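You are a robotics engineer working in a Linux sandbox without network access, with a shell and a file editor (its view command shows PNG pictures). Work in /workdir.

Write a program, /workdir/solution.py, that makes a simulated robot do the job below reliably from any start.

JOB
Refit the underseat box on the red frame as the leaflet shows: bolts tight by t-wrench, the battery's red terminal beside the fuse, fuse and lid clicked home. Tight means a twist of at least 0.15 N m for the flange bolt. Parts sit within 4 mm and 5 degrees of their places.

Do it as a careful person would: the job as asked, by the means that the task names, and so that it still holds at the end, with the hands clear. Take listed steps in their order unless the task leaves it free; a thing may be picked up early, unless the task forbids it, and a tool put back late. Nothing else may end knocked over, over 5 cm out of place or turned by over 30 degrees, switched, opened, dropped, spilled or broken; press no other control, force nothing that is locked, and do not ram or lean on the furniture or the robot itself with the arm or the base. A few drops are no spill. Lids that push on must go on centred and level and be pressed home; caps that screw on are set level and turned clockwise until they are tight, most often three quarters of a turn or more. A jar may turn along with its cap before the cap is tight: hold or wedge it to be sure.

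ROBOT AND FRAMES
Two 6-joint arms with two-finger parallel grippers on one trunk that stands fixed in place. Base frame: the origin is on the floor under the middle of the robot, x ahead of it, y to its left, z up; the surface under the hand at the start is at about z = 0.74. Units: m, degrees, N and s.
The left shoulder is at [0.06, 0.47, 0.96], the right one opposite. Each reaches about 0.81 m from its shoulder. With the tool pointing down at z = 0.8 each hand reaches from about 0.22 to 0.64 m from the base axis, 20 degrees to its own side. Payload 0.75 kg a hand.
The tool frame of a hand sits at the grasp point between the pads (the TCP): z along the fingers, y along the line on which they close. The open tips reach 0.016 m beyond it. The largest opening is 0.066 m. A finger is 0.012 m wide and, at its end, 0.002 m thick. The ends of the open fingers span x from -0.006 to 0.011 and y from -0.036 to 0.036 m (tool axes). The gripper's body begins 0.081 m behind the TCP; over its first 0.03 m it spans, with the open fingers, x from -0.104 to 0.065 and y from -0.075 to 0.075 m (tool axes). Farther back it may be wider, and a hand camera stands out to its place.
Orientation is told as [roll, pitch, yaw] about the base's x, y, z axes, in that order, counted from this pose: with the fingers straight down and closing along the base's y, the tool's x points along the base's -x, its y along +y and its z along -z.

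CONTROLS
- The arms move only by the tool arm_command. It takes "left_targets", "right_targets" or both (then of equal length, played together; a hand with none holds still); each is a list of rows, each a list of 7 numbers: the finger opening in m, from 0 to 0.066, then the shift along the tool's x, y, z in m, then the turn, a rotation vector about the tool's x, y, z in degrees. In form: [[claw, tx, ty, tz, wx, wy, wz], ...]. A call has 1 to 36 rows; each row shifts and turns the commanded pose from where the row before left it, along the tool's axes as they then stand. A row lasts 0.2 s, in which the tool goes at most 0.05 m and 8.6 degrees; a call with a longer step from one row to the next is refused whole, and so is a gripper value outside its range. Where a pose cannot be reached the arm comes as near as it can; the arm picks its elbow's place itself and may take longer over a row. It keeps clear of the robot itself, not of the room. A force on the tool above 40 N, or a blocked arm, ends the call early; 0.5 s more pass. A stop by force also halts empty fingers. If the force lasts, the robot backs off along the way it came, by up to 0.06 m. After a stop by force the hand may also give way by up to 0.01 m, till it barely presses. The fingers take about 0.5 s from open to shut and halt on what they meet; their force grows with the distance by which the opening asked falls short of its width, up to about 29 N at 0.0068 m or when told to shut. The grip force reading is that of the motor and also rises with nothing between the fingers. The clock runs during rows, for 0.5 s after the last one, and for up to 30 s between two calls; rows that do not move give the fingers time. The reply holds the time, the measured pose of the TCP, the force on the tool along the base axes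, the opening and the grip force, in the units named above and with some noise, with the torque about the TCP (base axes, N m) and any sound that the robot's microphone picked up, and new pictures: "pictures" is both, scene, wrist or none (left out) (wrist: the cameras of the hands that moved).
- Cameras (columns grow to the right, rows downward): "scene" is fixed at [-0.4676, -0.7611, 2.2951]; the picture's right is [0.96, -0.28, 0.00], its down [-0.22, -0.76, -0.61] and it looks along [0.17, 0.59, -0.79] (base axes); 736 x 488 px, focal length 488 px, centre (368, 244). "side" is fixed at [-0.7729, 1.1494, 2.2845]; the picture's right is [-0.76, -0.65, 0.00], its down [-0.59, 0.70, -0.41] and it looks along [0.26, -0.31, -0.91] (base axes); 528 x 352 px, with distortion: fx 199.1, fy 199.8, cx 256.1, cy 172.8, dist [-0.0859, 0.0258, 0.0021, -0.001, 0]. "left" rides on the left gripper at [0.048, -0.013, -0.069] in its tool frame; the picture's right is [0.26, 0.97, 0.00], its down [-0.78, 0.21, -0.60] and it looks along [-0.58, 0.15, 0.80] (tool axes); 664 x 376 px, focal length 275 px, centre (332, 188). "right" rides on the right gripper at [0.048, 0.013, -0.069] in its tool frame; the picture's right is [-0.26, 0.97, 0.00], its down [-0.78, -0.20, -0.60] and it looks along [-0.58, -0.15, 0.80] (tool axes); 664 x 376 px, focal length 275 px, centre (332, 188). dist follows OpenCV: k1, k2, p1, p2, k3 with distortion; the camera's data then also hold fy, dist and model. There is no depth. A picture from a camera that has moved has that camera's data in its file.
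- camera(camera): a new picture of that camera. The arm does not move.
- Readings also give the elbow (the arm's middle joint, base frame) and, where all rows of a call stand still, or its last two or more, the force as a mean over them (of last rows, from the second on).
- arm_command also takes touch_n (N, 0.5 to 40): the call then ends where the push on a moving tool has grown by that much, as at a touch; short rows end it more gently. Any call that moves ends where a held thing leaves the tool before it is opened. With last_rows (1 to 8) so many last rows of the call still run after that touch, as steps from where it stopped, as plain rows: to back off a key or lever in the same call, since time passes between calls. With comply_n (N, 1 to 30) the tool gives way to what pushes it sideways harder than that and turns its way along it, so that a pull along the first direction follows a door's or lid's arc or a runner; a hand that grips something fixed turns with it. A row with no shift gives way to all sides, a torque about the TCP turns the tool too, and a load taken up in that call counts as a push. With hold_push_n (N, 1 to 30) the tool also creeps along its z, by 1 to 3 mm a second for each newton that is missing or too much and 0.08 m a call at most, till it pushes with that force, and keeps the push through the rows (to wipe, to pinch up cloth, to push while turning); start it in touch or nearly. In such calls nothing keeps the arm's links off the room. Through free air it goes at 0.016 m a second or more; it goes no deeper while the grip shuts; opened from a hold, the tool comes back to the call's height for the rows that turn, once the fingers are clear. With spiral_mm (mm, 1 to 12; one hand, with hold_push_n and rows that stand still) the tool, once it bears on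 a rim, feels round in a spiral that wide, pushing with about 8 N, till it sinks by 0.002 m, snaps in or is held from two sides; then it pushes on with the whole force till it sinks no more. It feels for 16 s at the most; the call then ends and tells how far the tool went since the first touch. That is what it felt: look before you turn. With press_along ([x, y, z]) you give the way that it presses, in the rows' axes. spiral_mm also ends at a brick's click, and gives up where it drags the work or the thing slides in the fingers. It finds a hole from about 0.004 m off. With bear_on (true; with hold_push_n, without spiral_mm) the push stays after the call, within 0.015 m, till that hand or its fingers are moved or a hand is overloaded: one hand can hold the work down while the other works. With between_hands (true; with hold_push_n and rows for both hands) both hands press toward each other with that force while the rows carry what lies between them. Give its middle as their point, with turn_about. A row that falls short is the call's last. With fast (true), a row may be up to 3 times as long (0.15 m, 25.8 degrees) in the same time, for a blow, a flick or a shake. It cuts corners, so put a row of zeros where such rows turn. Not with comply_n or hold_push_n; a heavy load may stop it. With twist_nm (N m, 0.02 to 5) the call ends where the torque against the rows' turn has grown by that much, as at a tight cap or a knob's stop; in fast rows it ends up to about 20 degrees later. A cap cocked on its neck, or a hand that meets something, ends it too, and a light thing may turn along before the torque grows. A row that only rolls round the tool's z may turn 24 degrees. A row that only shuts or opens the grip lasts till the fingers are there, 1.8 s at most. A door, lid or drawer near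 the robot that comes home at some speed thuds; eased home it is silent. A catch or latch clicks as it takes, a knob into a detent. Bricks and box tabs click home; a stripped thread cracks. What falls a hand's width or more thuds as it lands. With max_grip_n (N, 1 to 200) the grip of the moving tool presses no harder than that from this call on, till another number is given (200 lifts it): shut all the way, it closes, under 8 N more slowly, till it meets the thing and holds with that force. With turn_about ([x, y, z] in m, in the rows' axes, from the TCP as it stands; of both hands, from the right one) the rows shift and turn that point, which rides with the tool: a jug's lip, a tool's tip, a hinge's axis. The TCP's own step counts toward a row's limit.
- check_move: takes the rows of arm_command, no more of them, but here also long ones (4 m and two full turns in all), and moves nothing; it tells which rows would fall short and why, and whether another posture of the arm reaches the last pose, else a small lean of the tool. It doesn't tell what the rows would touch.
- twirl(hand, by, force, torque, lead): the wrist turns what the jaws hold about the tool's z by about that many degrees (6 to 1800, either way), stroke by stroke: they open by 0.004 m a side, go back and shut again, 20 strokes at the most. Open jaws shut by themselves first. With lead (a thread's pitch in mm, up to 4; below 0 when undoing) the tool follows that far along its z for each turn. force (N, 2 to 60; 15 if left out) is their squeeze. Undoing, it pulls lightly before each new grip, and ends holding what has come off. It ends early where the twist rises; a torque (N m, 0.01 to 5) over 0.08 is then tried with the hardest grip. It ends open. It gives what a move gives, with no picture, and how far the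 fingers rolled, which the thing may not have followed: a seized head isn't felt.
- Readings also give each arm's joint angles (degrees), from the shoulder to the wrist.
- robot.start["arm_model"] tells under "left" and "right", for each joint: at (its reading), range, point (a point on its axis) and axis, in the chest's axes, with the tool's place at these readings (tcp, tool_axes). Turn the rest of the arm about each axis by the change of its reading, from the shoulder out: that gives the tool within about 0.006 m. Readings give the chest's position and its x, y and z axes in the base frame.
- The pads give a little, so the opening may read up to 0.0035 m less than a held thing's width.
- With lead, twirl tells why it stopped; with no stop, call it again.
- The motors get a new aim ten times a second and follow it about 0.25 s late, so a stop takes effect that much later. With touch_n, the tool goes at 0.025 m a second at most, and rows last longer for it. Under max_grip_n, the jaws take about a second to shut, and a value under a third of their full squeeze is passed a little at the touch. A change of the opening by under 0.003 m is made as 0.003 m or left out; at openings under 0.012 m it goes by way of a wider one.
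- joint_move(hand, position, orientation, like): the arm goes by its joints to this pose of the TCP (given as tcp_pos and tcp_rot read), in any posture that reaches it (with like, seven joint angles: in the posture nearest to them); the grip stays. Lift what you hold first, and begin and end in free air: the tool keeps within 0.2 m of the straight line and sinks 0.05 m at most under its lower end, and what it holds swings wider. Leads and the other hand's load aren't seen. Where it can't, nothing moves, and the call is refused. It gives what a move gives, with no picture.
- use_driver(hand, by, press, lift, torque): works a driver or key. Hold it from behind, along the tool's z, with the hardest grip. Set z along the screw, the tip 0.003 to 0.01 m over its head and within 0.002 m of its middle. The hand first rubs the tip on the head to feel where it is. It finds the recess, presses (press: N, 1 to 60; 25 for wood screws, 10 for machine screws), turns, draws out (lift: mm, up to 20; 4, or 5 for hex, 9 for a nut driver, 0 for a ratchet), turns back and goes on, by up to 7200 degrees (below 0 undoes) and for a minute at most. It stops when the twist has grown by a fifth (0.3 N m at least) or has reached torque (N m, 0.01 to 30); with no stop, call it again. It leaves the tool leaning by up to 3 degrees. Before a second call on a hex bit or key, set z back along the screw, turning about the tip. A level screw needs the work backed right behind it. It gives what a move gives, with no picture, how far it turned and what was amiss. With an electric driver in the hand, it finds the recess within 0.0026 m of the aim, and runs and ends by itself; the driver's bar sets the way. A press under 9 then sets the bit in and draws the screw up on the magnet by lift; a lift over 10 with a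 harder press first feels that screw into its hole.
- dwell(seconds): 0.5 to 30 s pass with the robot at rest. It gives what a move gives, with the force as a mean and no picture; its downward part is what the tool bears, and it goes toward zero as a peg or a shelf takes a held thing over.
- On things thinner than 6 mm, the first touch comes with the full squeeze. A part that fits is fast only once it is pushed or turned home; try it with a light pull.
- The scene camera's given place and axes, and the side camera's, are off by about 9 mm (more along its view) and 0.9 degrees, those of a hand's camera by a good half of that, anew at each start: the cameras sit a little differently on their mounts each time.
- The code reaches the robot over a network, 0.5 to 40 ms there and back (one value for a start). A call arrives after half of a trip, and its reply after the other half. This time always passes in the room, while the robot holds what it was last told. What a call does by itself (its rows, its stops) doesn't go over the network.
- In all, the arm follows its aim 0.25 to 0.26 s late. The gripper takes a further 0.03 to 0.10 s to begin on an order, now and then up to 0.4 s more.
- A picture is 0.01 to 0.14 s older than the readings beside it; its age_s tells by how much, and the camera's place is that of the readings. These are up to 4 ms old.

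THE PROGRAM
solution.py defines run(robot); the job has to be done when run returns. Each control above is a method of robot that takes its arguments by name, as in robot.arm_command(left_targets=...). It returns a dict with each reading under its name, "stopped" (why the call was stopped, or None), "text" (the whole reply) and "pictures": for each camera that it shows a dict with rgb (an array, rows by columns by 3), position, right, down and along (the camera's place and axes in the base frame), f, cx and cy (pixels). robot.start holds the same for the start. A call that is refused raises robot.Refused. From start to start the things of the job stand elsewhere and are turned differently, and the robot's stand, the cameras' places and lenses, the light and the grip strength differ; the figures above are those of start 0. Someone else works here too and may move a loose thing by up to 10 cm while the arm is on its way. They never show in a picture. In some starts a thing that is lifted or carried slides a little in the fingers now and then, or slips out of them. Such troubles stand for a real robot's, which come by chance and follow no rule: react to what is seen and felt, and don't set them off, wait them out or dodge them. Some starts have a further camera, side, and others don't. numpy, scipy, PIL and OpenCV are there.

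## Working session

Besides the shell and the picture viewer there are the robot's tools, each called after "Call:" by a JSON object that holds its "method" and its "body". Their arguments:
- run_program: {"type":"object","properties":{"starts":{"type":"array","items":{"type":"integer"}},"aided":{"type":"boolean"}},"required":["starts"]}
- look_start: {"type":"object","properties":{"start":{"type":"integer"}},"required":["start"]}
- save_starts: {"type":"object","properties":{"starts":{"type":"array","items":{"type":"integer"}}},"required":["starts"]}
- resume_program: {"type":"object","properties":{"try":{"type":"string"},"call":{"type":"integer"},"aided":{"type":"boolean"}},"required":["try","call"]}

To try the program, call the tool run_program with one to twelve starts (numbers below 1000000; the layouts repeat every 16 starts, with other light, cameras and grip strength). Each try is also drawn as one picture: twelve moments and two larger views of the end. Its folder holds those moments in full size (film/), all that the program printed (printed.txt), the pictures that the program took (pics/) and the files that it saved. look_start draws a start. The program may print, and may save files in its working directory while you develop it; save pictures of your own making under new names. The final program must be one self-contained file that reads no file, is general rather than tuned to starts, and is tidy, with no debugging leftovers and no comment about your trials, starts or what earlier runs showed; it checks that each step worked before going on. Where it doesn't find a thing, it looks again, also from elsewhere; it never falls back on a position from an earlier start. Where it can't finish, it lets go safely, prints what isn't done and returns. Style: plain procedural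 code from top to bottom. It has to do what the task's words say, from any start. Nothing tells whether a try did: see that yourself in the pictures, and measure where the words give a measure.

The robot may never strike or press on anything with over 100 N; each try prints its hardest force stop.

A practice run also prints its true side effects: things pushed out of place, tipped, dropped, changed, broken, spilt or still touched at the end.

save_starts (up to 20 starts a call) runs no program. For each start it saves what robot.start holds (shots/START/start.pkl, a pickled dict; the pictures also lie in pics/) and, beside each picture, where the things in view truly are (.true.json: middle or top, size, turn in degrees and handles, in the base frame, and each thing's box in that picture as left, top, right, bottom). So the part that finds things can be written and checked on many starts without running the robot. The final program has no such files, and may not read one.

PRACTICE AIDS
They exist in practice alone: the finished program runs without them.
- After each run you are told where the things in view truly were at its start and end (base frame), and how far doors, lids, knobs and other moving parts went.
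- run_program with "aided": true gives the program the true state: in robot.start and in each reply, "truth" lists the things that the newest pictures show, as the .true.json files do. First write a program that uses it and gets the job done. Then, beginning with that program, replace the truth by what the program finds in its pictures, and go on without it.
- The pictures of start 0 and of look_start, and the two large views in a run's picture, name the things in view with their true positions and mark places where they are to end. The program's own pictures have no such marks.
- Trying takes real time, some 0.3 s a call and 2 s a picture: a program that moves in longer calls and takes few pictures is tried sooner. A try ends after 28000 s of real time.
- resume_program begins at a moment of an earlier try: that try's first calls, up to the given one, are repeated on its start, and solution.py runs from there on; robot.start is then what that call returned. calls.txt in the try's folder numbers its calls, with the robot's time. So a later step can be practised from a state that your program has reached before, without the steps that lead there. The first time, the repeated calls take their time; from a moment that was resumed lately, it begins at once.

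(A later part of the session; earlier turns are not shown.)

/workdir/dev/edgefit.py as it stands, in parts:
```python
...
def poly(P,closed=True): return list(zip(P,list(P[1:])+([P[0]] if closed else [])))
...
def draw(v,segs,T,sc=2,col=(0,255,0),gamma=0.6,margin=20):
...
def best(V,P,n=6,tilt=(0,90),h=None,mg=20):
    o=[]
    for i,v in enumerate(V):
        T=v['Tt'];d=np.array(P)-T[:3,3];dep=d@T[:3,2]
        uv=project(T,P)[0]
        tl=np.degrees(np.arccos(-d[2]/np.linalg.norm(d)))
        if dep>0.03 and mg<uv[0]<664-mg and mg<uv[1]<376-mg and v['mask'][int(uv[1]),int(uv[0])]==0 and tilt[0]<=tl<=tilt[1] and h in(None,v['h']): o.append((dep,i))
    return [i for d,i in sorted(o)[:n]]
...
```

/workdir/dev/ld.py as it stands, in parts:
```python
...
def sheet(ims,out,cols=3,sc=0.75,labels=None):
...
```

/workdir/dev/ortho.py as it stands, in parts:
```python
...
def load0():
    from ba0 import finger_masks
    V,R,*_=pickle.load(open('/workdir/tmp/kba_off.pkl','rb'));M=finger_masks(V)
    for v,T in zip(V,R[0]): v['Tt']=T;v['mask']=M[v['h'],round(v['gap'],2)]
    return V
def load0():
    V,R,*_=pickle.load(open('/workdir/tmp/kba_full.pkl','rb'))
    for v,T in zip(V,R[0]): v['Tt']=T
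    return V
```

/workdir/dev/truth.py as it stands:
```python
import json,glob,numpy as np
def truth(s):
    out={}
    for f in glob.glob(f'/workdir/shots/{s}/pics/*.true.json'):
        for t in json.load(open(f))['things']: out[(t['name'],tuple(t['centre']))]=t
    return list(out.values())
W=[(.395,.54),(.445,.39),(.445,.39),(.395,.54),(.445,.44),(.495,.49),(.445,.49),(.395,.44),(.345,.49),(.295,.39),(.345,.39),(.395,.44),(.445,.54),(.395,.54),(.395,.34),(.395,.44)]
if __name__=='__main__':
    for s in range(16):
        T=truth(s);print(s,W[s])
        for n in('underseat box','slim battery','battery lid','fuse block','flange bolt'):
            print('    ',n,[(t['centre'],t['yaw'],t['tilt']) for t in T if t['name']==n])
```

View /workdir/tmp/a.png

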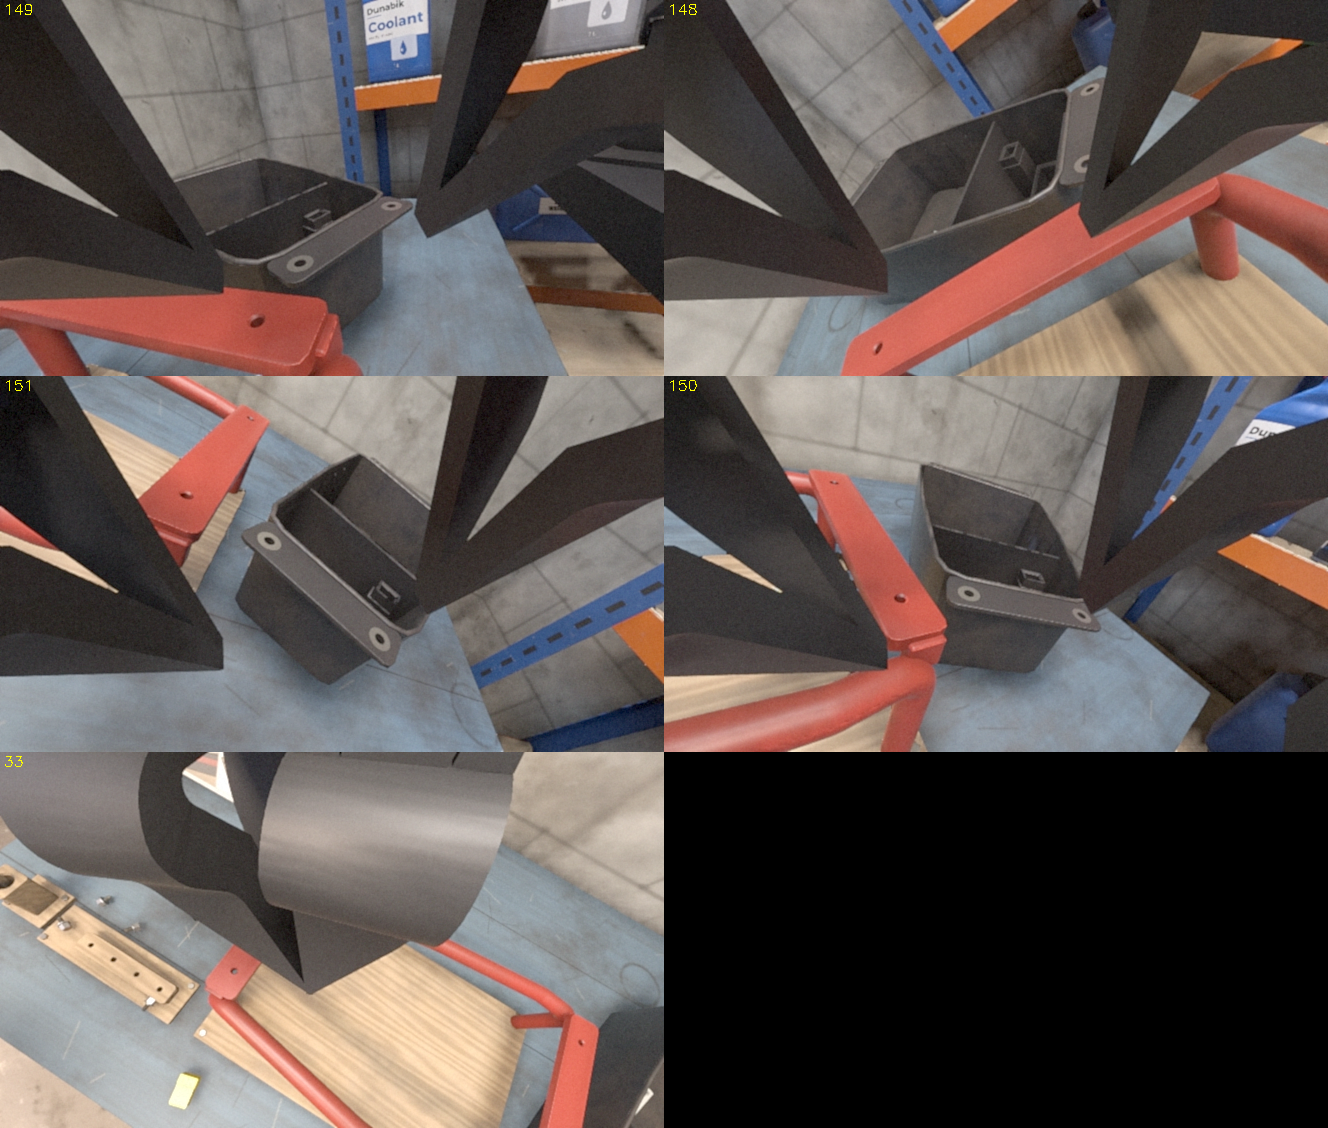

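View /workdir/tmp/b.png

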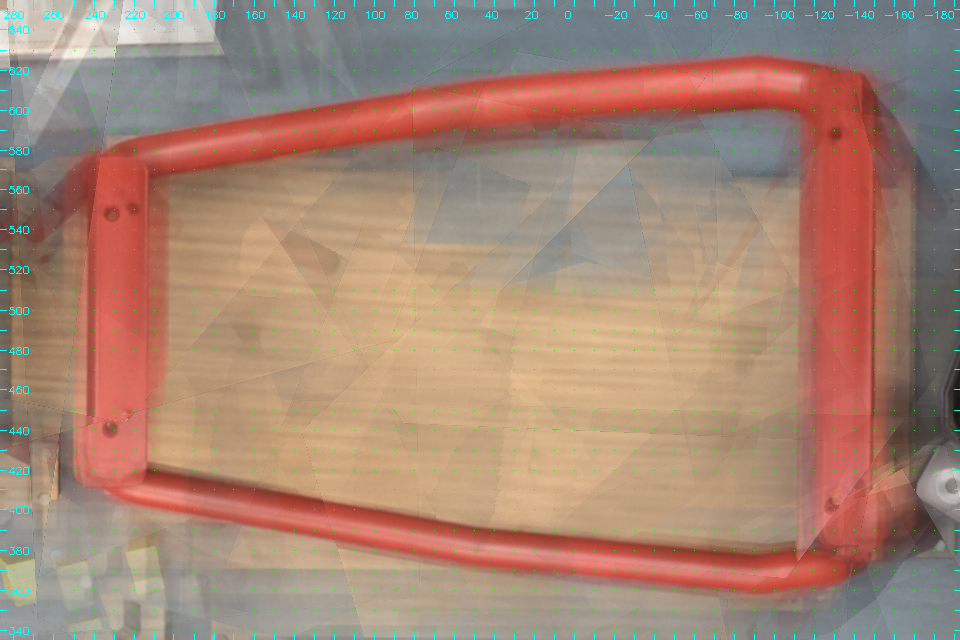

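```bash
cd /workdir; export OMP_NUM_THREADS=1 OPENBLAS_NUM_THREADS=1; cat > /tmp/a.py <<'E'
import sys;sys.path.insert(0,'/workdir/dev')
from edgefit import *
V=load0();Tb=pickle.load(open('/workdir/tmp/Tbox0.pkl','rb'));print(Tb)
R=[(-163.5,52),(-159.4,69.5),(-136,78.4),(0.6,101.6),(143,115.6),(158,109),(164.5,93)]
def ring(dx,dy,z): 
    P=[(x-np.sign(x)*dx*(abs(x)>5),y-dy) for x,y in R];return poly([(x,y,z) for x,y in P]+[(x,-y,z) for x,y in P[::-1]])
ids=best(V,[0.42,-0.25,0.745],6,tilt=(35,90),mg=40)
segs=ring(0,0,109.4)+ring(10,10,0)
sheet([draw(V[i],segs,Tb,sc=640,gamma=0.5) for i in ids],'/workdir/tmp/a.png',2,1.0,ids)
E
python3 /tmp/a.py; python3 - <<'E'
import sys;sys.path.insert(0,'/workdir/dev')
from truth import *
for s in range(16):
    print(s,W[s],[(t['name'],np.round(np.array(t['centre'])-[W[s][0],W[s][1],0],2).tolist()) for t in truth(s) if t['name'] not in('underseat box','slim battery','battery lid','fuse block','flange bolt','short t-wrench')])
E
```

```text
[[ 0.8728  0.4882  0.      0.5469]
 [-0.4882  0.8728  0.     -0.3218]
 [ 0.      0.      1.      0.74  ]
 [ 0.      0.      0.      1.    ]]
0 (0.395, 0.54) [('leaflet', [0.4, -0.15, 0.87])]
1 (0.445, 0.39) []
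2 (0.445, 0.39) []
3 (0.395, 0.54) []
4 (0.445, 0.44) []
5 (0.495, 0.49) []
6 (0.445, 0.49) []
7 (0.395, 0.44) []
8 (0.345, 0.49) []
9 (0.295, 0.39) [('leaflet', [0.42, -0.27, 0.87])]
10 (0.345, 0.39) []
11 (0.395, 0.44) []
12 (0.445, 0.54) []
13 (0.395, 0.54) []
14 (0.395, 0.34) []
15 (0.395, 0.44) []
```

View /workdir/tmp/a.png

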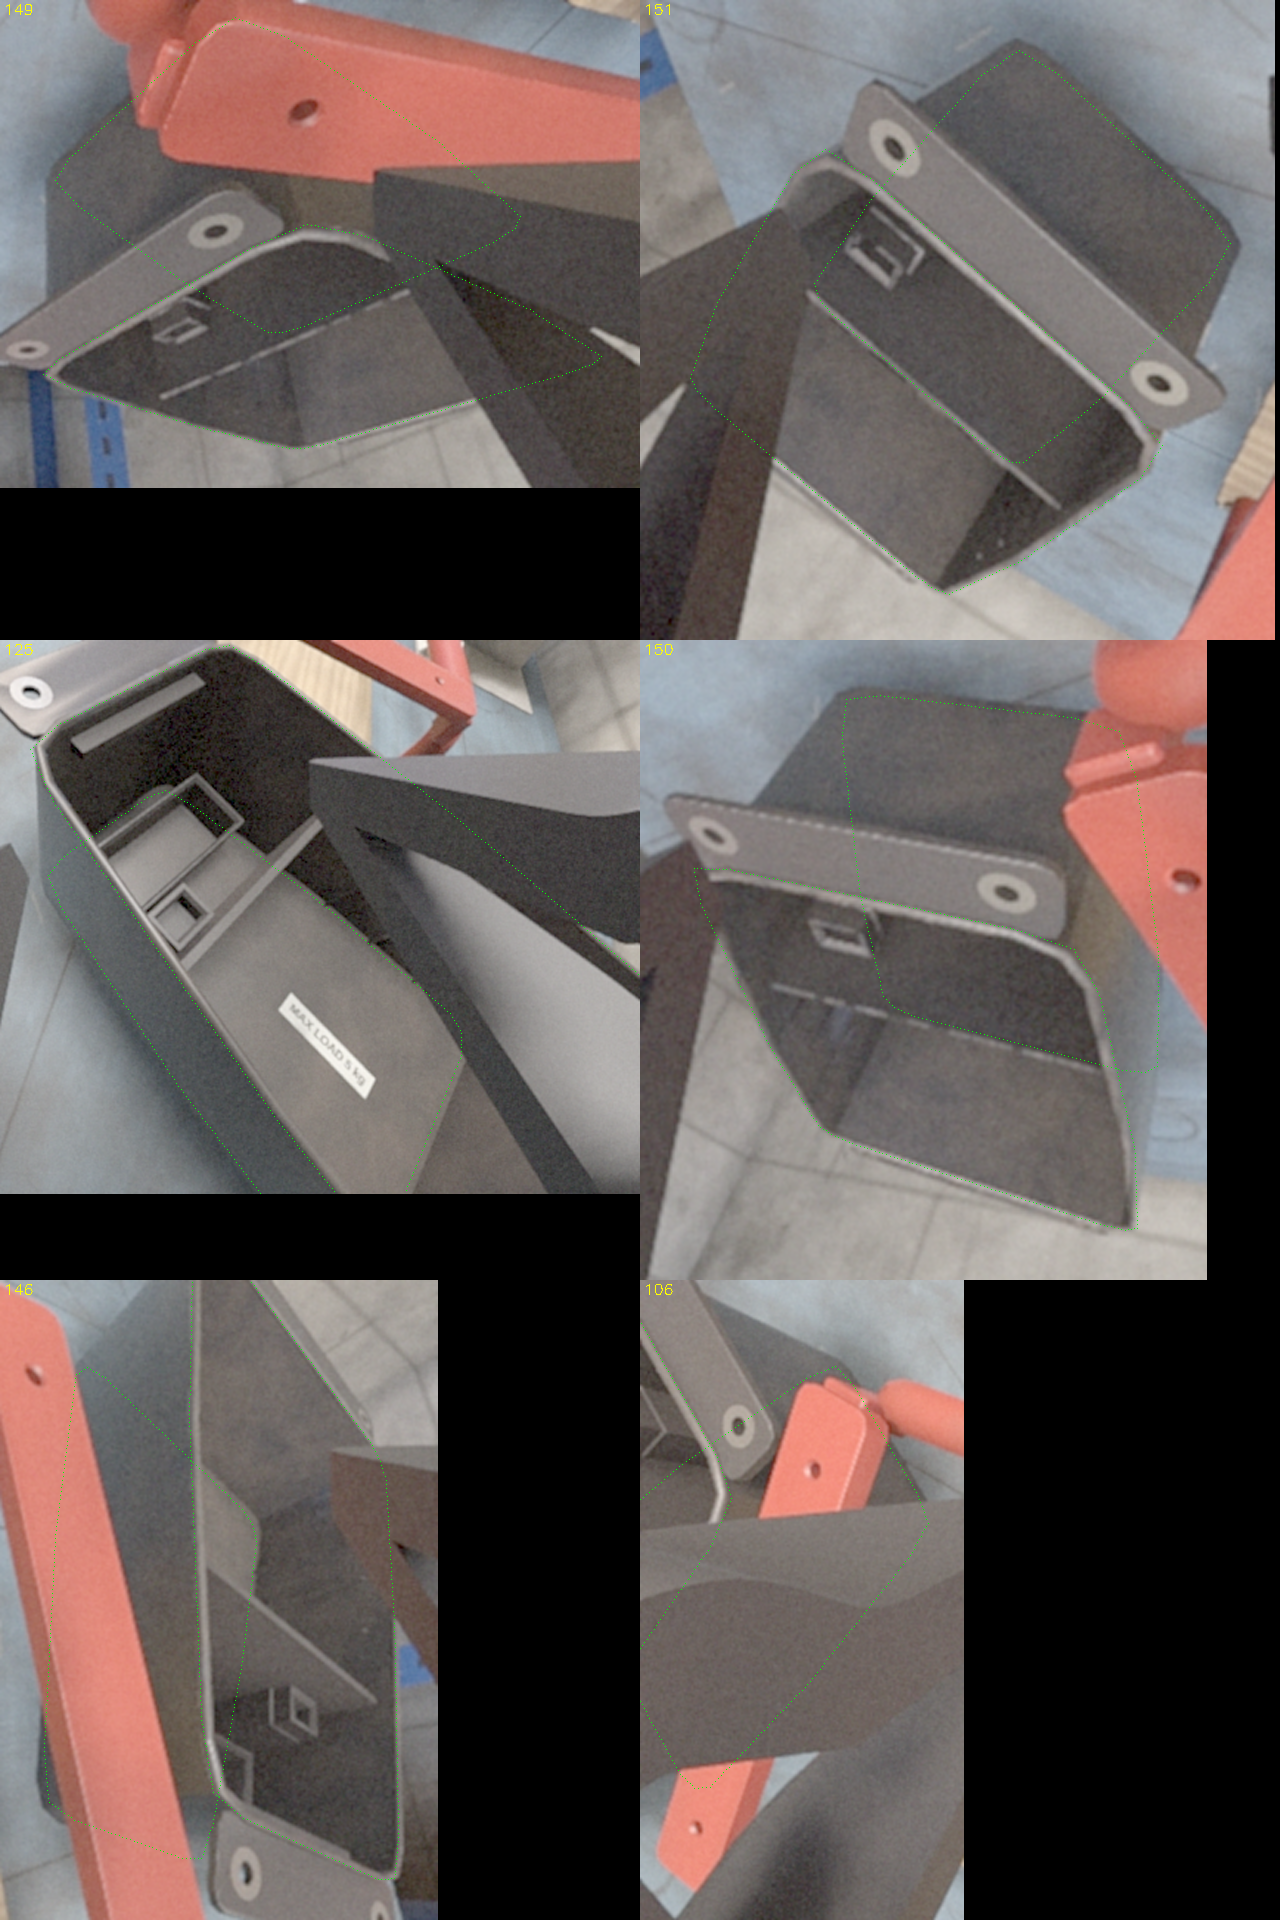

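View /workdir/tmp/m_scene_0.png

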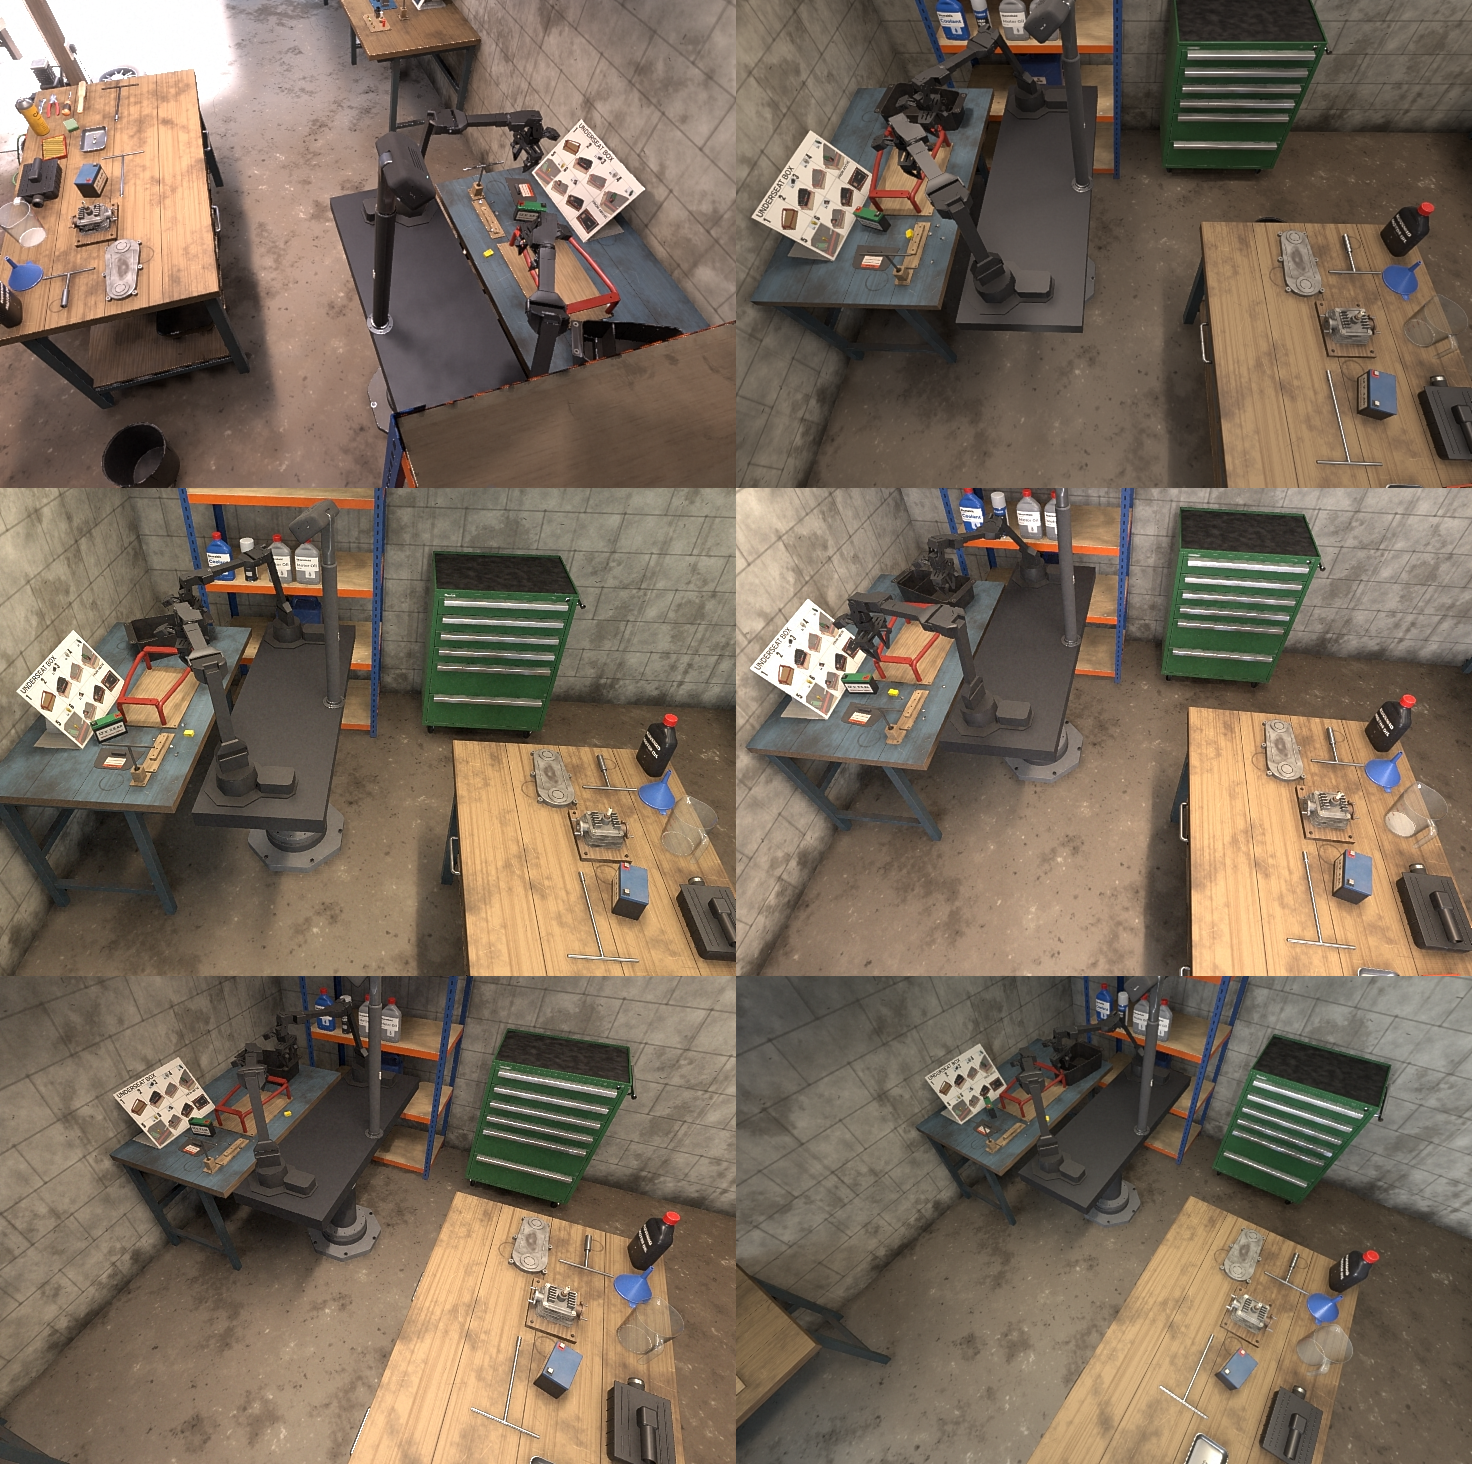

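```bash
cd /workdir && ls && ls dev && cat dev/kin.py && cat dev/mot1.py && cat dev/c0.py
```

```text
dev
pics
runs
shots
solution.py
start0
tmp
ba0.py
ba1.py
base0.py
c0.py
cal0.py
e1.py
e2.py
e3.py
e4.py
edgefit.py
fit0.py
k2.py
k3.py
kba.py
kin.py
ld.py
mont.py
mot0.py
mot1.py
ortho.py
truth.py
import numpy as np
from scipy.spatial.transform import Rotation as Rot
DOWN=np.diag([-1.,1,-1])
X,Y,Z=np.eye(3)
def rmat(rpy): return Rot.from_euler('xyz',rpy,degrees=True).as_matrix()@DOWN
def rpy_of(R): return Rot.from_matrix(R@DOWN).as_euler('xyz',degrees=True)
def rot(axis,deg): return Rot.from_rotvec(np.asarray(axis,float)*np.radians(deg)).as_matrix()
def rvec(R): return np.degrees(Rot.from_matrix(R).as_rotvec())
def unit(v): v=np.asarray(v,float); return v/np.linalg.norm(v)
def pose(R,p):
    T=np.eye(4);T[:3,:3]=R;T[:3,3]=p;return T
def inv(T): return pose(T[:3,:3].T,-T[:3,:3].T@T[:3,3])
def rz(d):
    c,s=np.cos(np.radians(d)),np.sin(np.radians(d)); return np.array([[c,-s,0],[s,c,0],[0,0,1.]])
def ry(d):
    c,s=np.cos(np.radians(d)),np.sin(np.radians(d)); return np.array([[c,0,s],[0,1.,0],[-s,0,c]])
SH={'left':np.array([0.06,0.47,0.96]),'right':np.array([0.06,-0.47,0.96])}
SG={'left':np.array([-1,1,1,-1,1,-1.]),'right':np.ones(6)}
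UP=np.array([0.0595,0,0.3]); FORE=0.3; HAND=0.1998
LO=np.array([-175,-104,2,-175,-105,-175.]);HI=np.array([175,70,178,175,126,175.])
def q_of(reading,h): return np.array(reading[h+'_joint angles'])[[0,1,3,4,5,6]]*SG[h]
def fk(h,q):
    R=rz(q[0])@ry(q[1]); p=SH[h]+R@UP
    R=R@ry(q[2]); p=p+R[:,2]*FORE
    R=R@rz(q[3])@ry(q[4])@rz(q[5])
    return pose(R,p+R[:,2]*HAND)
def wrap(a): return (np.asarray(a)+180)%360-180
def ik_all(h,T,margin=2.):
    w=T[:3,3]-T[:3,2]*HAND-SH[h]
    a=np.linalg.norm(UP); d=np.linalg.norm(w); off=np.degrees(np.arctan2(UP[0],UP[2]))
    c=(d*d-a*a-FORE**2)/(2*a*FORE)
    if abs(c)>0.998: return []
    e=np.arccos(c)
    q0=np.degrees(np.arctan2(w[1],w[0]))
    q1=np.degrees(np.arctan2(np.hypot(w[0],w[1]),w[2])-np.arctan2(FORE*np.sin(e),a+FORE*np.cos(e)))-off
    q2=np.degrees(e)+off
    M=(rz(q0)@ry(q1+q2)).T@T[:3,:3]
    b=np.degrees(np.arccos(np.clip(M[2,2],-1,1)))
    q3=np.degrees(np.arctan2(M[1,2],M[0,2]));q5=np.degrees(np.arctan2(M[2,1],-M[2,0]))
    out=[np.array([q0,q1,q2,q3,b,q5]),np.array([q0,q1,q2,wrap(q3+180),-b,wrap(q5+180)])]
    return [q for q in out if np.all(q>LO+margin) and np.all(q<HI-margin)]
def ik(h,T,near,margin=2.):
    s=ik_all(h,T,margin)
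    return min(s,key=lambda q:np.abs(q-near).sum()) if s else None
def cam_pose(c): return pose(Rot.from_matrix(np.c_[c['right'],c['down'],c['along']]).as_matrix(),c['position'])
import pickle,time
from itertools import combinations
HANDS=('left','right')
ARM={}
NOW={}
LOG=[]
MOUNT0={h:pose(Rot.from_matrix(np.array([[0.2565*s,0.9666,0],[-0.7752,0.2057*s,-0.5972],[-0.5772,0.1532*s,0.8021]]).T).as_matrix(),[0.0477,-0.0127*s,-0.0697]) for h,s in(('left',1),('right',-1))}
STIFF=np.array([43.,265,227,12,37,10])
def ex(v): return pose(Rot.from_rotvec(np.radians(v[3:])).as_matrix(),np.array(v[:3])/1000)
def shift(p): return pose(np.eye(3),p)
def at(T,p): return np.asarray(p,float)@T[:3,:3].T+T[:3,3]
def ang(A,B): return np.linalg.norm(rvec(A[:3,:3].T@B[:3,:3]))
def call(name,**kw):
    r=getattr(NOW['robot'],name)(**kw)
    if 't' in r: NOW['last']=r
    if 'truth' in r: NOW['truth']=r['truth']
    for l in r['text'].split('\n'):
        k=l.split(':')[0]
        if not any(s in k for s in('_tcp','_force','_torque','_gap','_joint','_elbow','chest','allow a turn','mean force','age_s','camera','picture')) and k!='t' and l.strip(): print('   [%d %s] %s'%(len(LOG),name,l[:400]))
    LOG.append((name,kw,dict(r),{h:dict(ARM[h]) for h in ARM}))
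    return r
def dump(): pickle.dump(LOG,open('log.pkl','wb'))
def read_pose(h,r=None):
    r=r or NOW['last'];return pose(rmat(r[h+'_tcp_rot']),r[h+'_tcp_pos'])
def joints(h,r=None):
    r=r or NOW['last'];q=q_of(r,h);p=ik(h,read_pose(h,r),q,-10)
    return p if p is not None and np.abs(p-q).max()<0.3 else q
def true_fk(h,q): return ARM[h]['base']@fk(h,q+ARM[h]['offs'])
def here(h): return true_fk(h,joints(h))
def solve(h,T,near=None,margin=4.):
    q=ik(h,inv(ARM[h]['base'])@T,ARM[h]['q'] if near is None else near,margin)
    return None if q is None else q-ARM[h]['offs']
def chain(h,q):
    R=rz(q[0]);ax=[Z,R[:,1]];pt=[SH[h],SH[h]]
    R=R@ry(q[1]);p=SH[h]+R@UP;ax.append(R[:,1]);pt.append(p)
    R=R@ry(q[2]);w=p+R[:,2]*FORE;ax.append(R[:,2]);pt.append(w)
    R=R@rz(q[3]);ax.append(R[:,1]);pt.append(w)
    R=R@ry(q[4]);ax.append(R[:,2]);pt.append(w)
    return np.array(ax),np.array(pt),R[:,2]
def torques(h,q,force,point=None):
    ax,pt,z=chain(h,q)
    return np.cross(ax,(pt[5]+z*HAND if point is None else point)-pt)@force
def band(h,q):
    "Sag of each joint under gravity, and half the width of its friction band, in degrees."
    ax,pt,z=chain(h,q);el,w=pt[2],pt[3]
    g=np.zeros(6)
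    for m,c,k in((0.8,SH[h]+0.7*(el-SH[h]),2),(0.35,el+0.35*(w-el),3),(0.45,el+0.85*(w-el),4),(0.85,w+z*0.07,6)):
        g[:k]+=np.cross(ax[:k],c-pt[:k])[:,2]*-9.81*m
    load=torques(h,q,-Z*9.81*ARM[h]['load'])
    sag=g*[0,0.125,0.15,0.5,0.3,0]+np.degrees(load/STIFF)
    return sag,np.array([0.13,0.19,0.12,0.22,0.25,0.11])+np.abs(g+load)*[0,0.08,0.083,0.12,0,0]
def aim(h,q,s):
    sag,f=band(h,q);return q-sag+f*s
def rows_for(h,aims,gap,wiggle=()):
    a=ARM[h];rows=[];prev=a['aim']
    for i,q in enumerate(aims):
        T=fk(h,q)
        n=int(max(np.linalg.norm((T-a['cmd'])[:3,3])/0.045,ang(T,a['cmd'])/8))+1
        for k in range(1,n+1):
            T=fk(h,prev+(q-prev)*k/n);D=inv(a['cmd'])@T;a['cmd']=T
            rows.append([float(x) for x in(gap,*D[:3,3],*rvec(D[:3,:3]))])
        prev=q
    a['aim']=prev
    return rows
def send(h,aims,gap=None,**kw):
    if gap is not None: ARM[h]['gap']=gap
    rows=rows_for(h,aims,ARM[h]['gap'])
    for i in range(0,len(rows),36):
        r=call('arm_command',**{h+'_targets':rows[i:i+36]},**kw)
        if r['stopped']: print('!!',r['stopped']);ARM[h]['cmd']=read_pose(h);ARM[h]['aim']=ARM[h]['q']=joints(h);break
    return r
ROLL=np.array([0,0,0,0,0,1.])
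def follow(h,qs,gap=None,wig=0,hold=1,push=None,**kw):
    "Lead the joints through qs, taking up their friction on the way and easing off at the end."
    a=ARM[h];prev=joints(h);aims=[];s=np.zeros(6)
    for i,q in enumerate(qs):
        d=q-prev;s=np.where(np.abs(d)>0.03,np.sign(d),s);prev=np.where(np.abs(d)>0.03,q,prev)
        aims.append(aim(h,q,s*0.85))
    if wig: aims+=[aims[-1]+ROLL*wig,aims[-1]-ROLL*wig*0]
    aims+=[aims[-1]]*hold+[aim(h,q,0)]
    a['q']=q
    r=send(h,aims,gap,**kw)
    a['s']=s
    return r
def arc(h,q0,q1,step=0.035,turn=7.):
    n=1
    while True:
        qs=[q0+(q1-q0)*i/n for i in range(n+1)];Ts=[fk(h,q) for q in qs]
        m=max(max(np.linalg.norm((a-b)[:3,3])/step,ang(a,b)/turn) for a,b in zip(Ts,Ts[1:]))
        if m<=1: return qs[1:]
        n=max(n+1,int(n*m))
def between(A,B,t): return pose(Rot.from_rotvec(t*Rot.from_matrix(B[:3,:3]@A[:3,:3].T).as_rotvec()).as_matrix()@A[:3,:3],A[:3,3]+t*(B-A)[:3,3])
def straight(h,q0,B,step=0.02,turn=6.):
    A=true_fk(h,q0);n=int(max(np.linalg.norm((B-A)[:3,3])/step,ang(A,B)/turn))+1;qs=[q0]
    for i in range(1,n+1):
        q=solve(h,between(A,B,i/n),qs[-1],1.)
        if q is None or np.abs(q-qs[-1]).max()>40: return None
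        qs.append(q)
    return qs[1:]
def learn(h,gain=1.):
    a=ARM[h];a['aim']=a['aim']+gain*np.clip(joints(h)-a['q'],-2.5,2.5);a['cmd']=fk(h,a['aim'])
def miss(h): return (here(h)-true_fk(h,ARM[h]['q']))[:3,3]
def settle(h,tol=0.0004,tries=8,weight=(1,1,0.5),point=(0,0,0.012),goal=None,verbose=False):
    "Bring a point of the tool to its goal by small pushes on two joints at a time."
    a=ARM[h];W=np.array(weight,float);k=np.full(6,0.55)
    goal=at(true_fk(h,a['q']),point) if goal is None else goal
    for i in range(tries+1):
        q=joints(h);p=at(true_fk(h,q),point);e=(goal-p)*W
        if verbose: print('   settle',i,((p-goal)*1000).round(1),(q-a['q']).round(2))
        if np.linalg.norm(e)<tol or i==tries: break
        J=np.radians(np.array([torques(h,q,u,p) for u in np.diag(W)]))
        best=None
        for S in [list(c) for n in(1,2,3) for c in combinations(range(5),n)]:
            d=np.linalg.solve(J[:,S].T@J[:,S]+0.0006**2*np.eye(len(S)),J[:,S].T@e)
            cost=np.sum((e-J[:,S]@d)**2)+0.0006**2*d@d+sum((0.0002,0.00035,0.0003,0.0002,0.0002)[j]**2 for j in S)
            if best is None or cost<best[0]: best=cost,S,d
        dq=np.zeros(6);dq[best[1]]=best[2]
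        send(h,[aim(h,q+dq,np.sign(dq)*k)]*2+[aim(h,q+dq,0)])
        for j in best[1]:
            done=(joints(h)-q)[j]/dq[j]
            if done<0.5: k[j]+=0.25
            elif done>1.5: k[j]-=0.2
    a['q']=q
    return np.linalg.norm(e)<tol
def goq(h,q,gap=None,**kw): return follow(h,arc(h,ARM[h]['q'],q),gap,**kw)
def go(h,T,gap=None,**kw):
    q=solve(h,T)
    if q is None: raise RuntimeError('unreachable %s %s'%(h,T[:3,3]))
    return goq(h,q,gap,**kw)
def line(h,T,gap=None,step=0.02,turn=6.,**kw):
    qs=straight(h,ARM[h]['q'],T,step,turn)
    if qs is None: raise RuntimeError('no line %s %s'%(h,T[:3,3]))
    return follow(h,qs,gap,**kw)
def grip(h,gap,rows=1,**kw): return send(h,[ARM[h]['aim']]*rows,gap,**kw)
def snap(h): return call('camera',camera=h)
def resync(h):
    a=ARM[h];q=joints(h);a['bias']=np.zeros(6);a['q']=q;a['aim']=aim(h,q,0);a['cmd']=T=fk(h,a['aim'])
    call('joint_move',hand=h,position=T[:3,3].tolist(),orientation=rpy_of(T[:3,:3]).tolist())
def init(robot):
    NOW['robot']=robot;NOW['last']=robot.start;NOW['truth']=robot.start.get('truth')
    for h in HANDS:
        q=joints(h)
        ARM[h]=dict(q=q,aim=q,cmd=fk(h,q),bias=np.zeros(6),gap=0.066 if robot.start[h+'_finger_gap']>0.06 else 0,load=0,base=np.eye(4),offs=np.zeros(6),mount=MOUNT0[h])
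    LOG.append(('start',{},dict(robot.start),{h:dict(ARM[h]) for h in ARM}))
def view_pose(h,target,dist,tilt,az,spin=0,px=(332,120)):
    "camera at dist from target, looking tilt deg off vertical toward azimuth az; target lands at pixel px"
    Rc=rz(az)@ry(-tilt)@np.array([[0,1,0],[1,0,0],[0,0,-1.]]).T@rz(spin)
    d=unit([(px[0]-332)/275.4,(px[1]-188)/275.4,1])
    return pose(Rc,np.array(target)-Rc@d*dist)@inv(ARM[h]['mount'])
def jmove(h,q):
    a=ARM[h];a['aim']=q;a['cmd']=T=fk(h,q);s=q*SG[h]
    return call('joint_move',hand=h,position=T[:3,3].tolist(),orientation=rpy_of(T[:3,:3]).tolist(),like=[float(x) for x in(s[0],s[1],0,*s[2:])])
CAL0={'left': [[[0.9999943636691281, -2.0338773502605604e-06, 0.0033574731329892886, -0.003693138008813282], [-2.0186292014430084e-06, 0.9999992715647055, 0.0012070070353430776, -0.00081097867687141], [-0.003357473142191629, -0.001207007009745371, 0.9999936352338338, 0.0001311308975937564], [0.0, 0.0, 0.0, 1.0]], [0.009377562655685205, -0.22942476725354088, 0.023165195957371012, -1.1417151811031452, -0.6606617414953423, -0.7450148819300392], [[0.25588899602231063, -0.774700370591897, -0.5782388412407722, 0.04571000190414391], [0.966694181234524, 0.2020830063405818, 0.1570503693585764, -0.01796082074180329], [-0.004814735922853892, -0.5991675845313474, 0.8006091580570781, -0.06873155877107152], [0.0, 0.0, 0.0, 1.0]]], 'right': [[[0.9999993744848844, 2.2480466228275324e-06, 0.0011184921931581798, -0.0015264205069410938], [8.788118003148053e-07, 0.9999960923215105, -0.002795593127887514, 0.0020141169837981088], [-0.001118494107073986, 0.0027955923621458935, 0.9999954668068637, 0.0007216153676465886], [0.0, 0.0, 0.0, 1.0]], [-1.093090390037809, -0.17736440953963323, 0.06587688583546414, 2.2762113440533307, 0.840269941433388, 0.20913971875781032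], [[-0.257008678370147, -0.7696150600176691, -0.5844991006292736, 0.04062178490813924], [0.9664090175361876, -0.204430440571883, -0.1557620165262574, 0.008386367999507968], [0.00038738504181698273, -0.604897391597604, 0.7963033313827362, -0.0672490237945147], [0.0, 0.0, 0.0, 1.0]]]}
def cal0():
    for h in HANDS: ARM[h]['base'],ARM[h]['offs'],ARM[h]['mount']=[np.array(a) for a in CAL0[h]]
```

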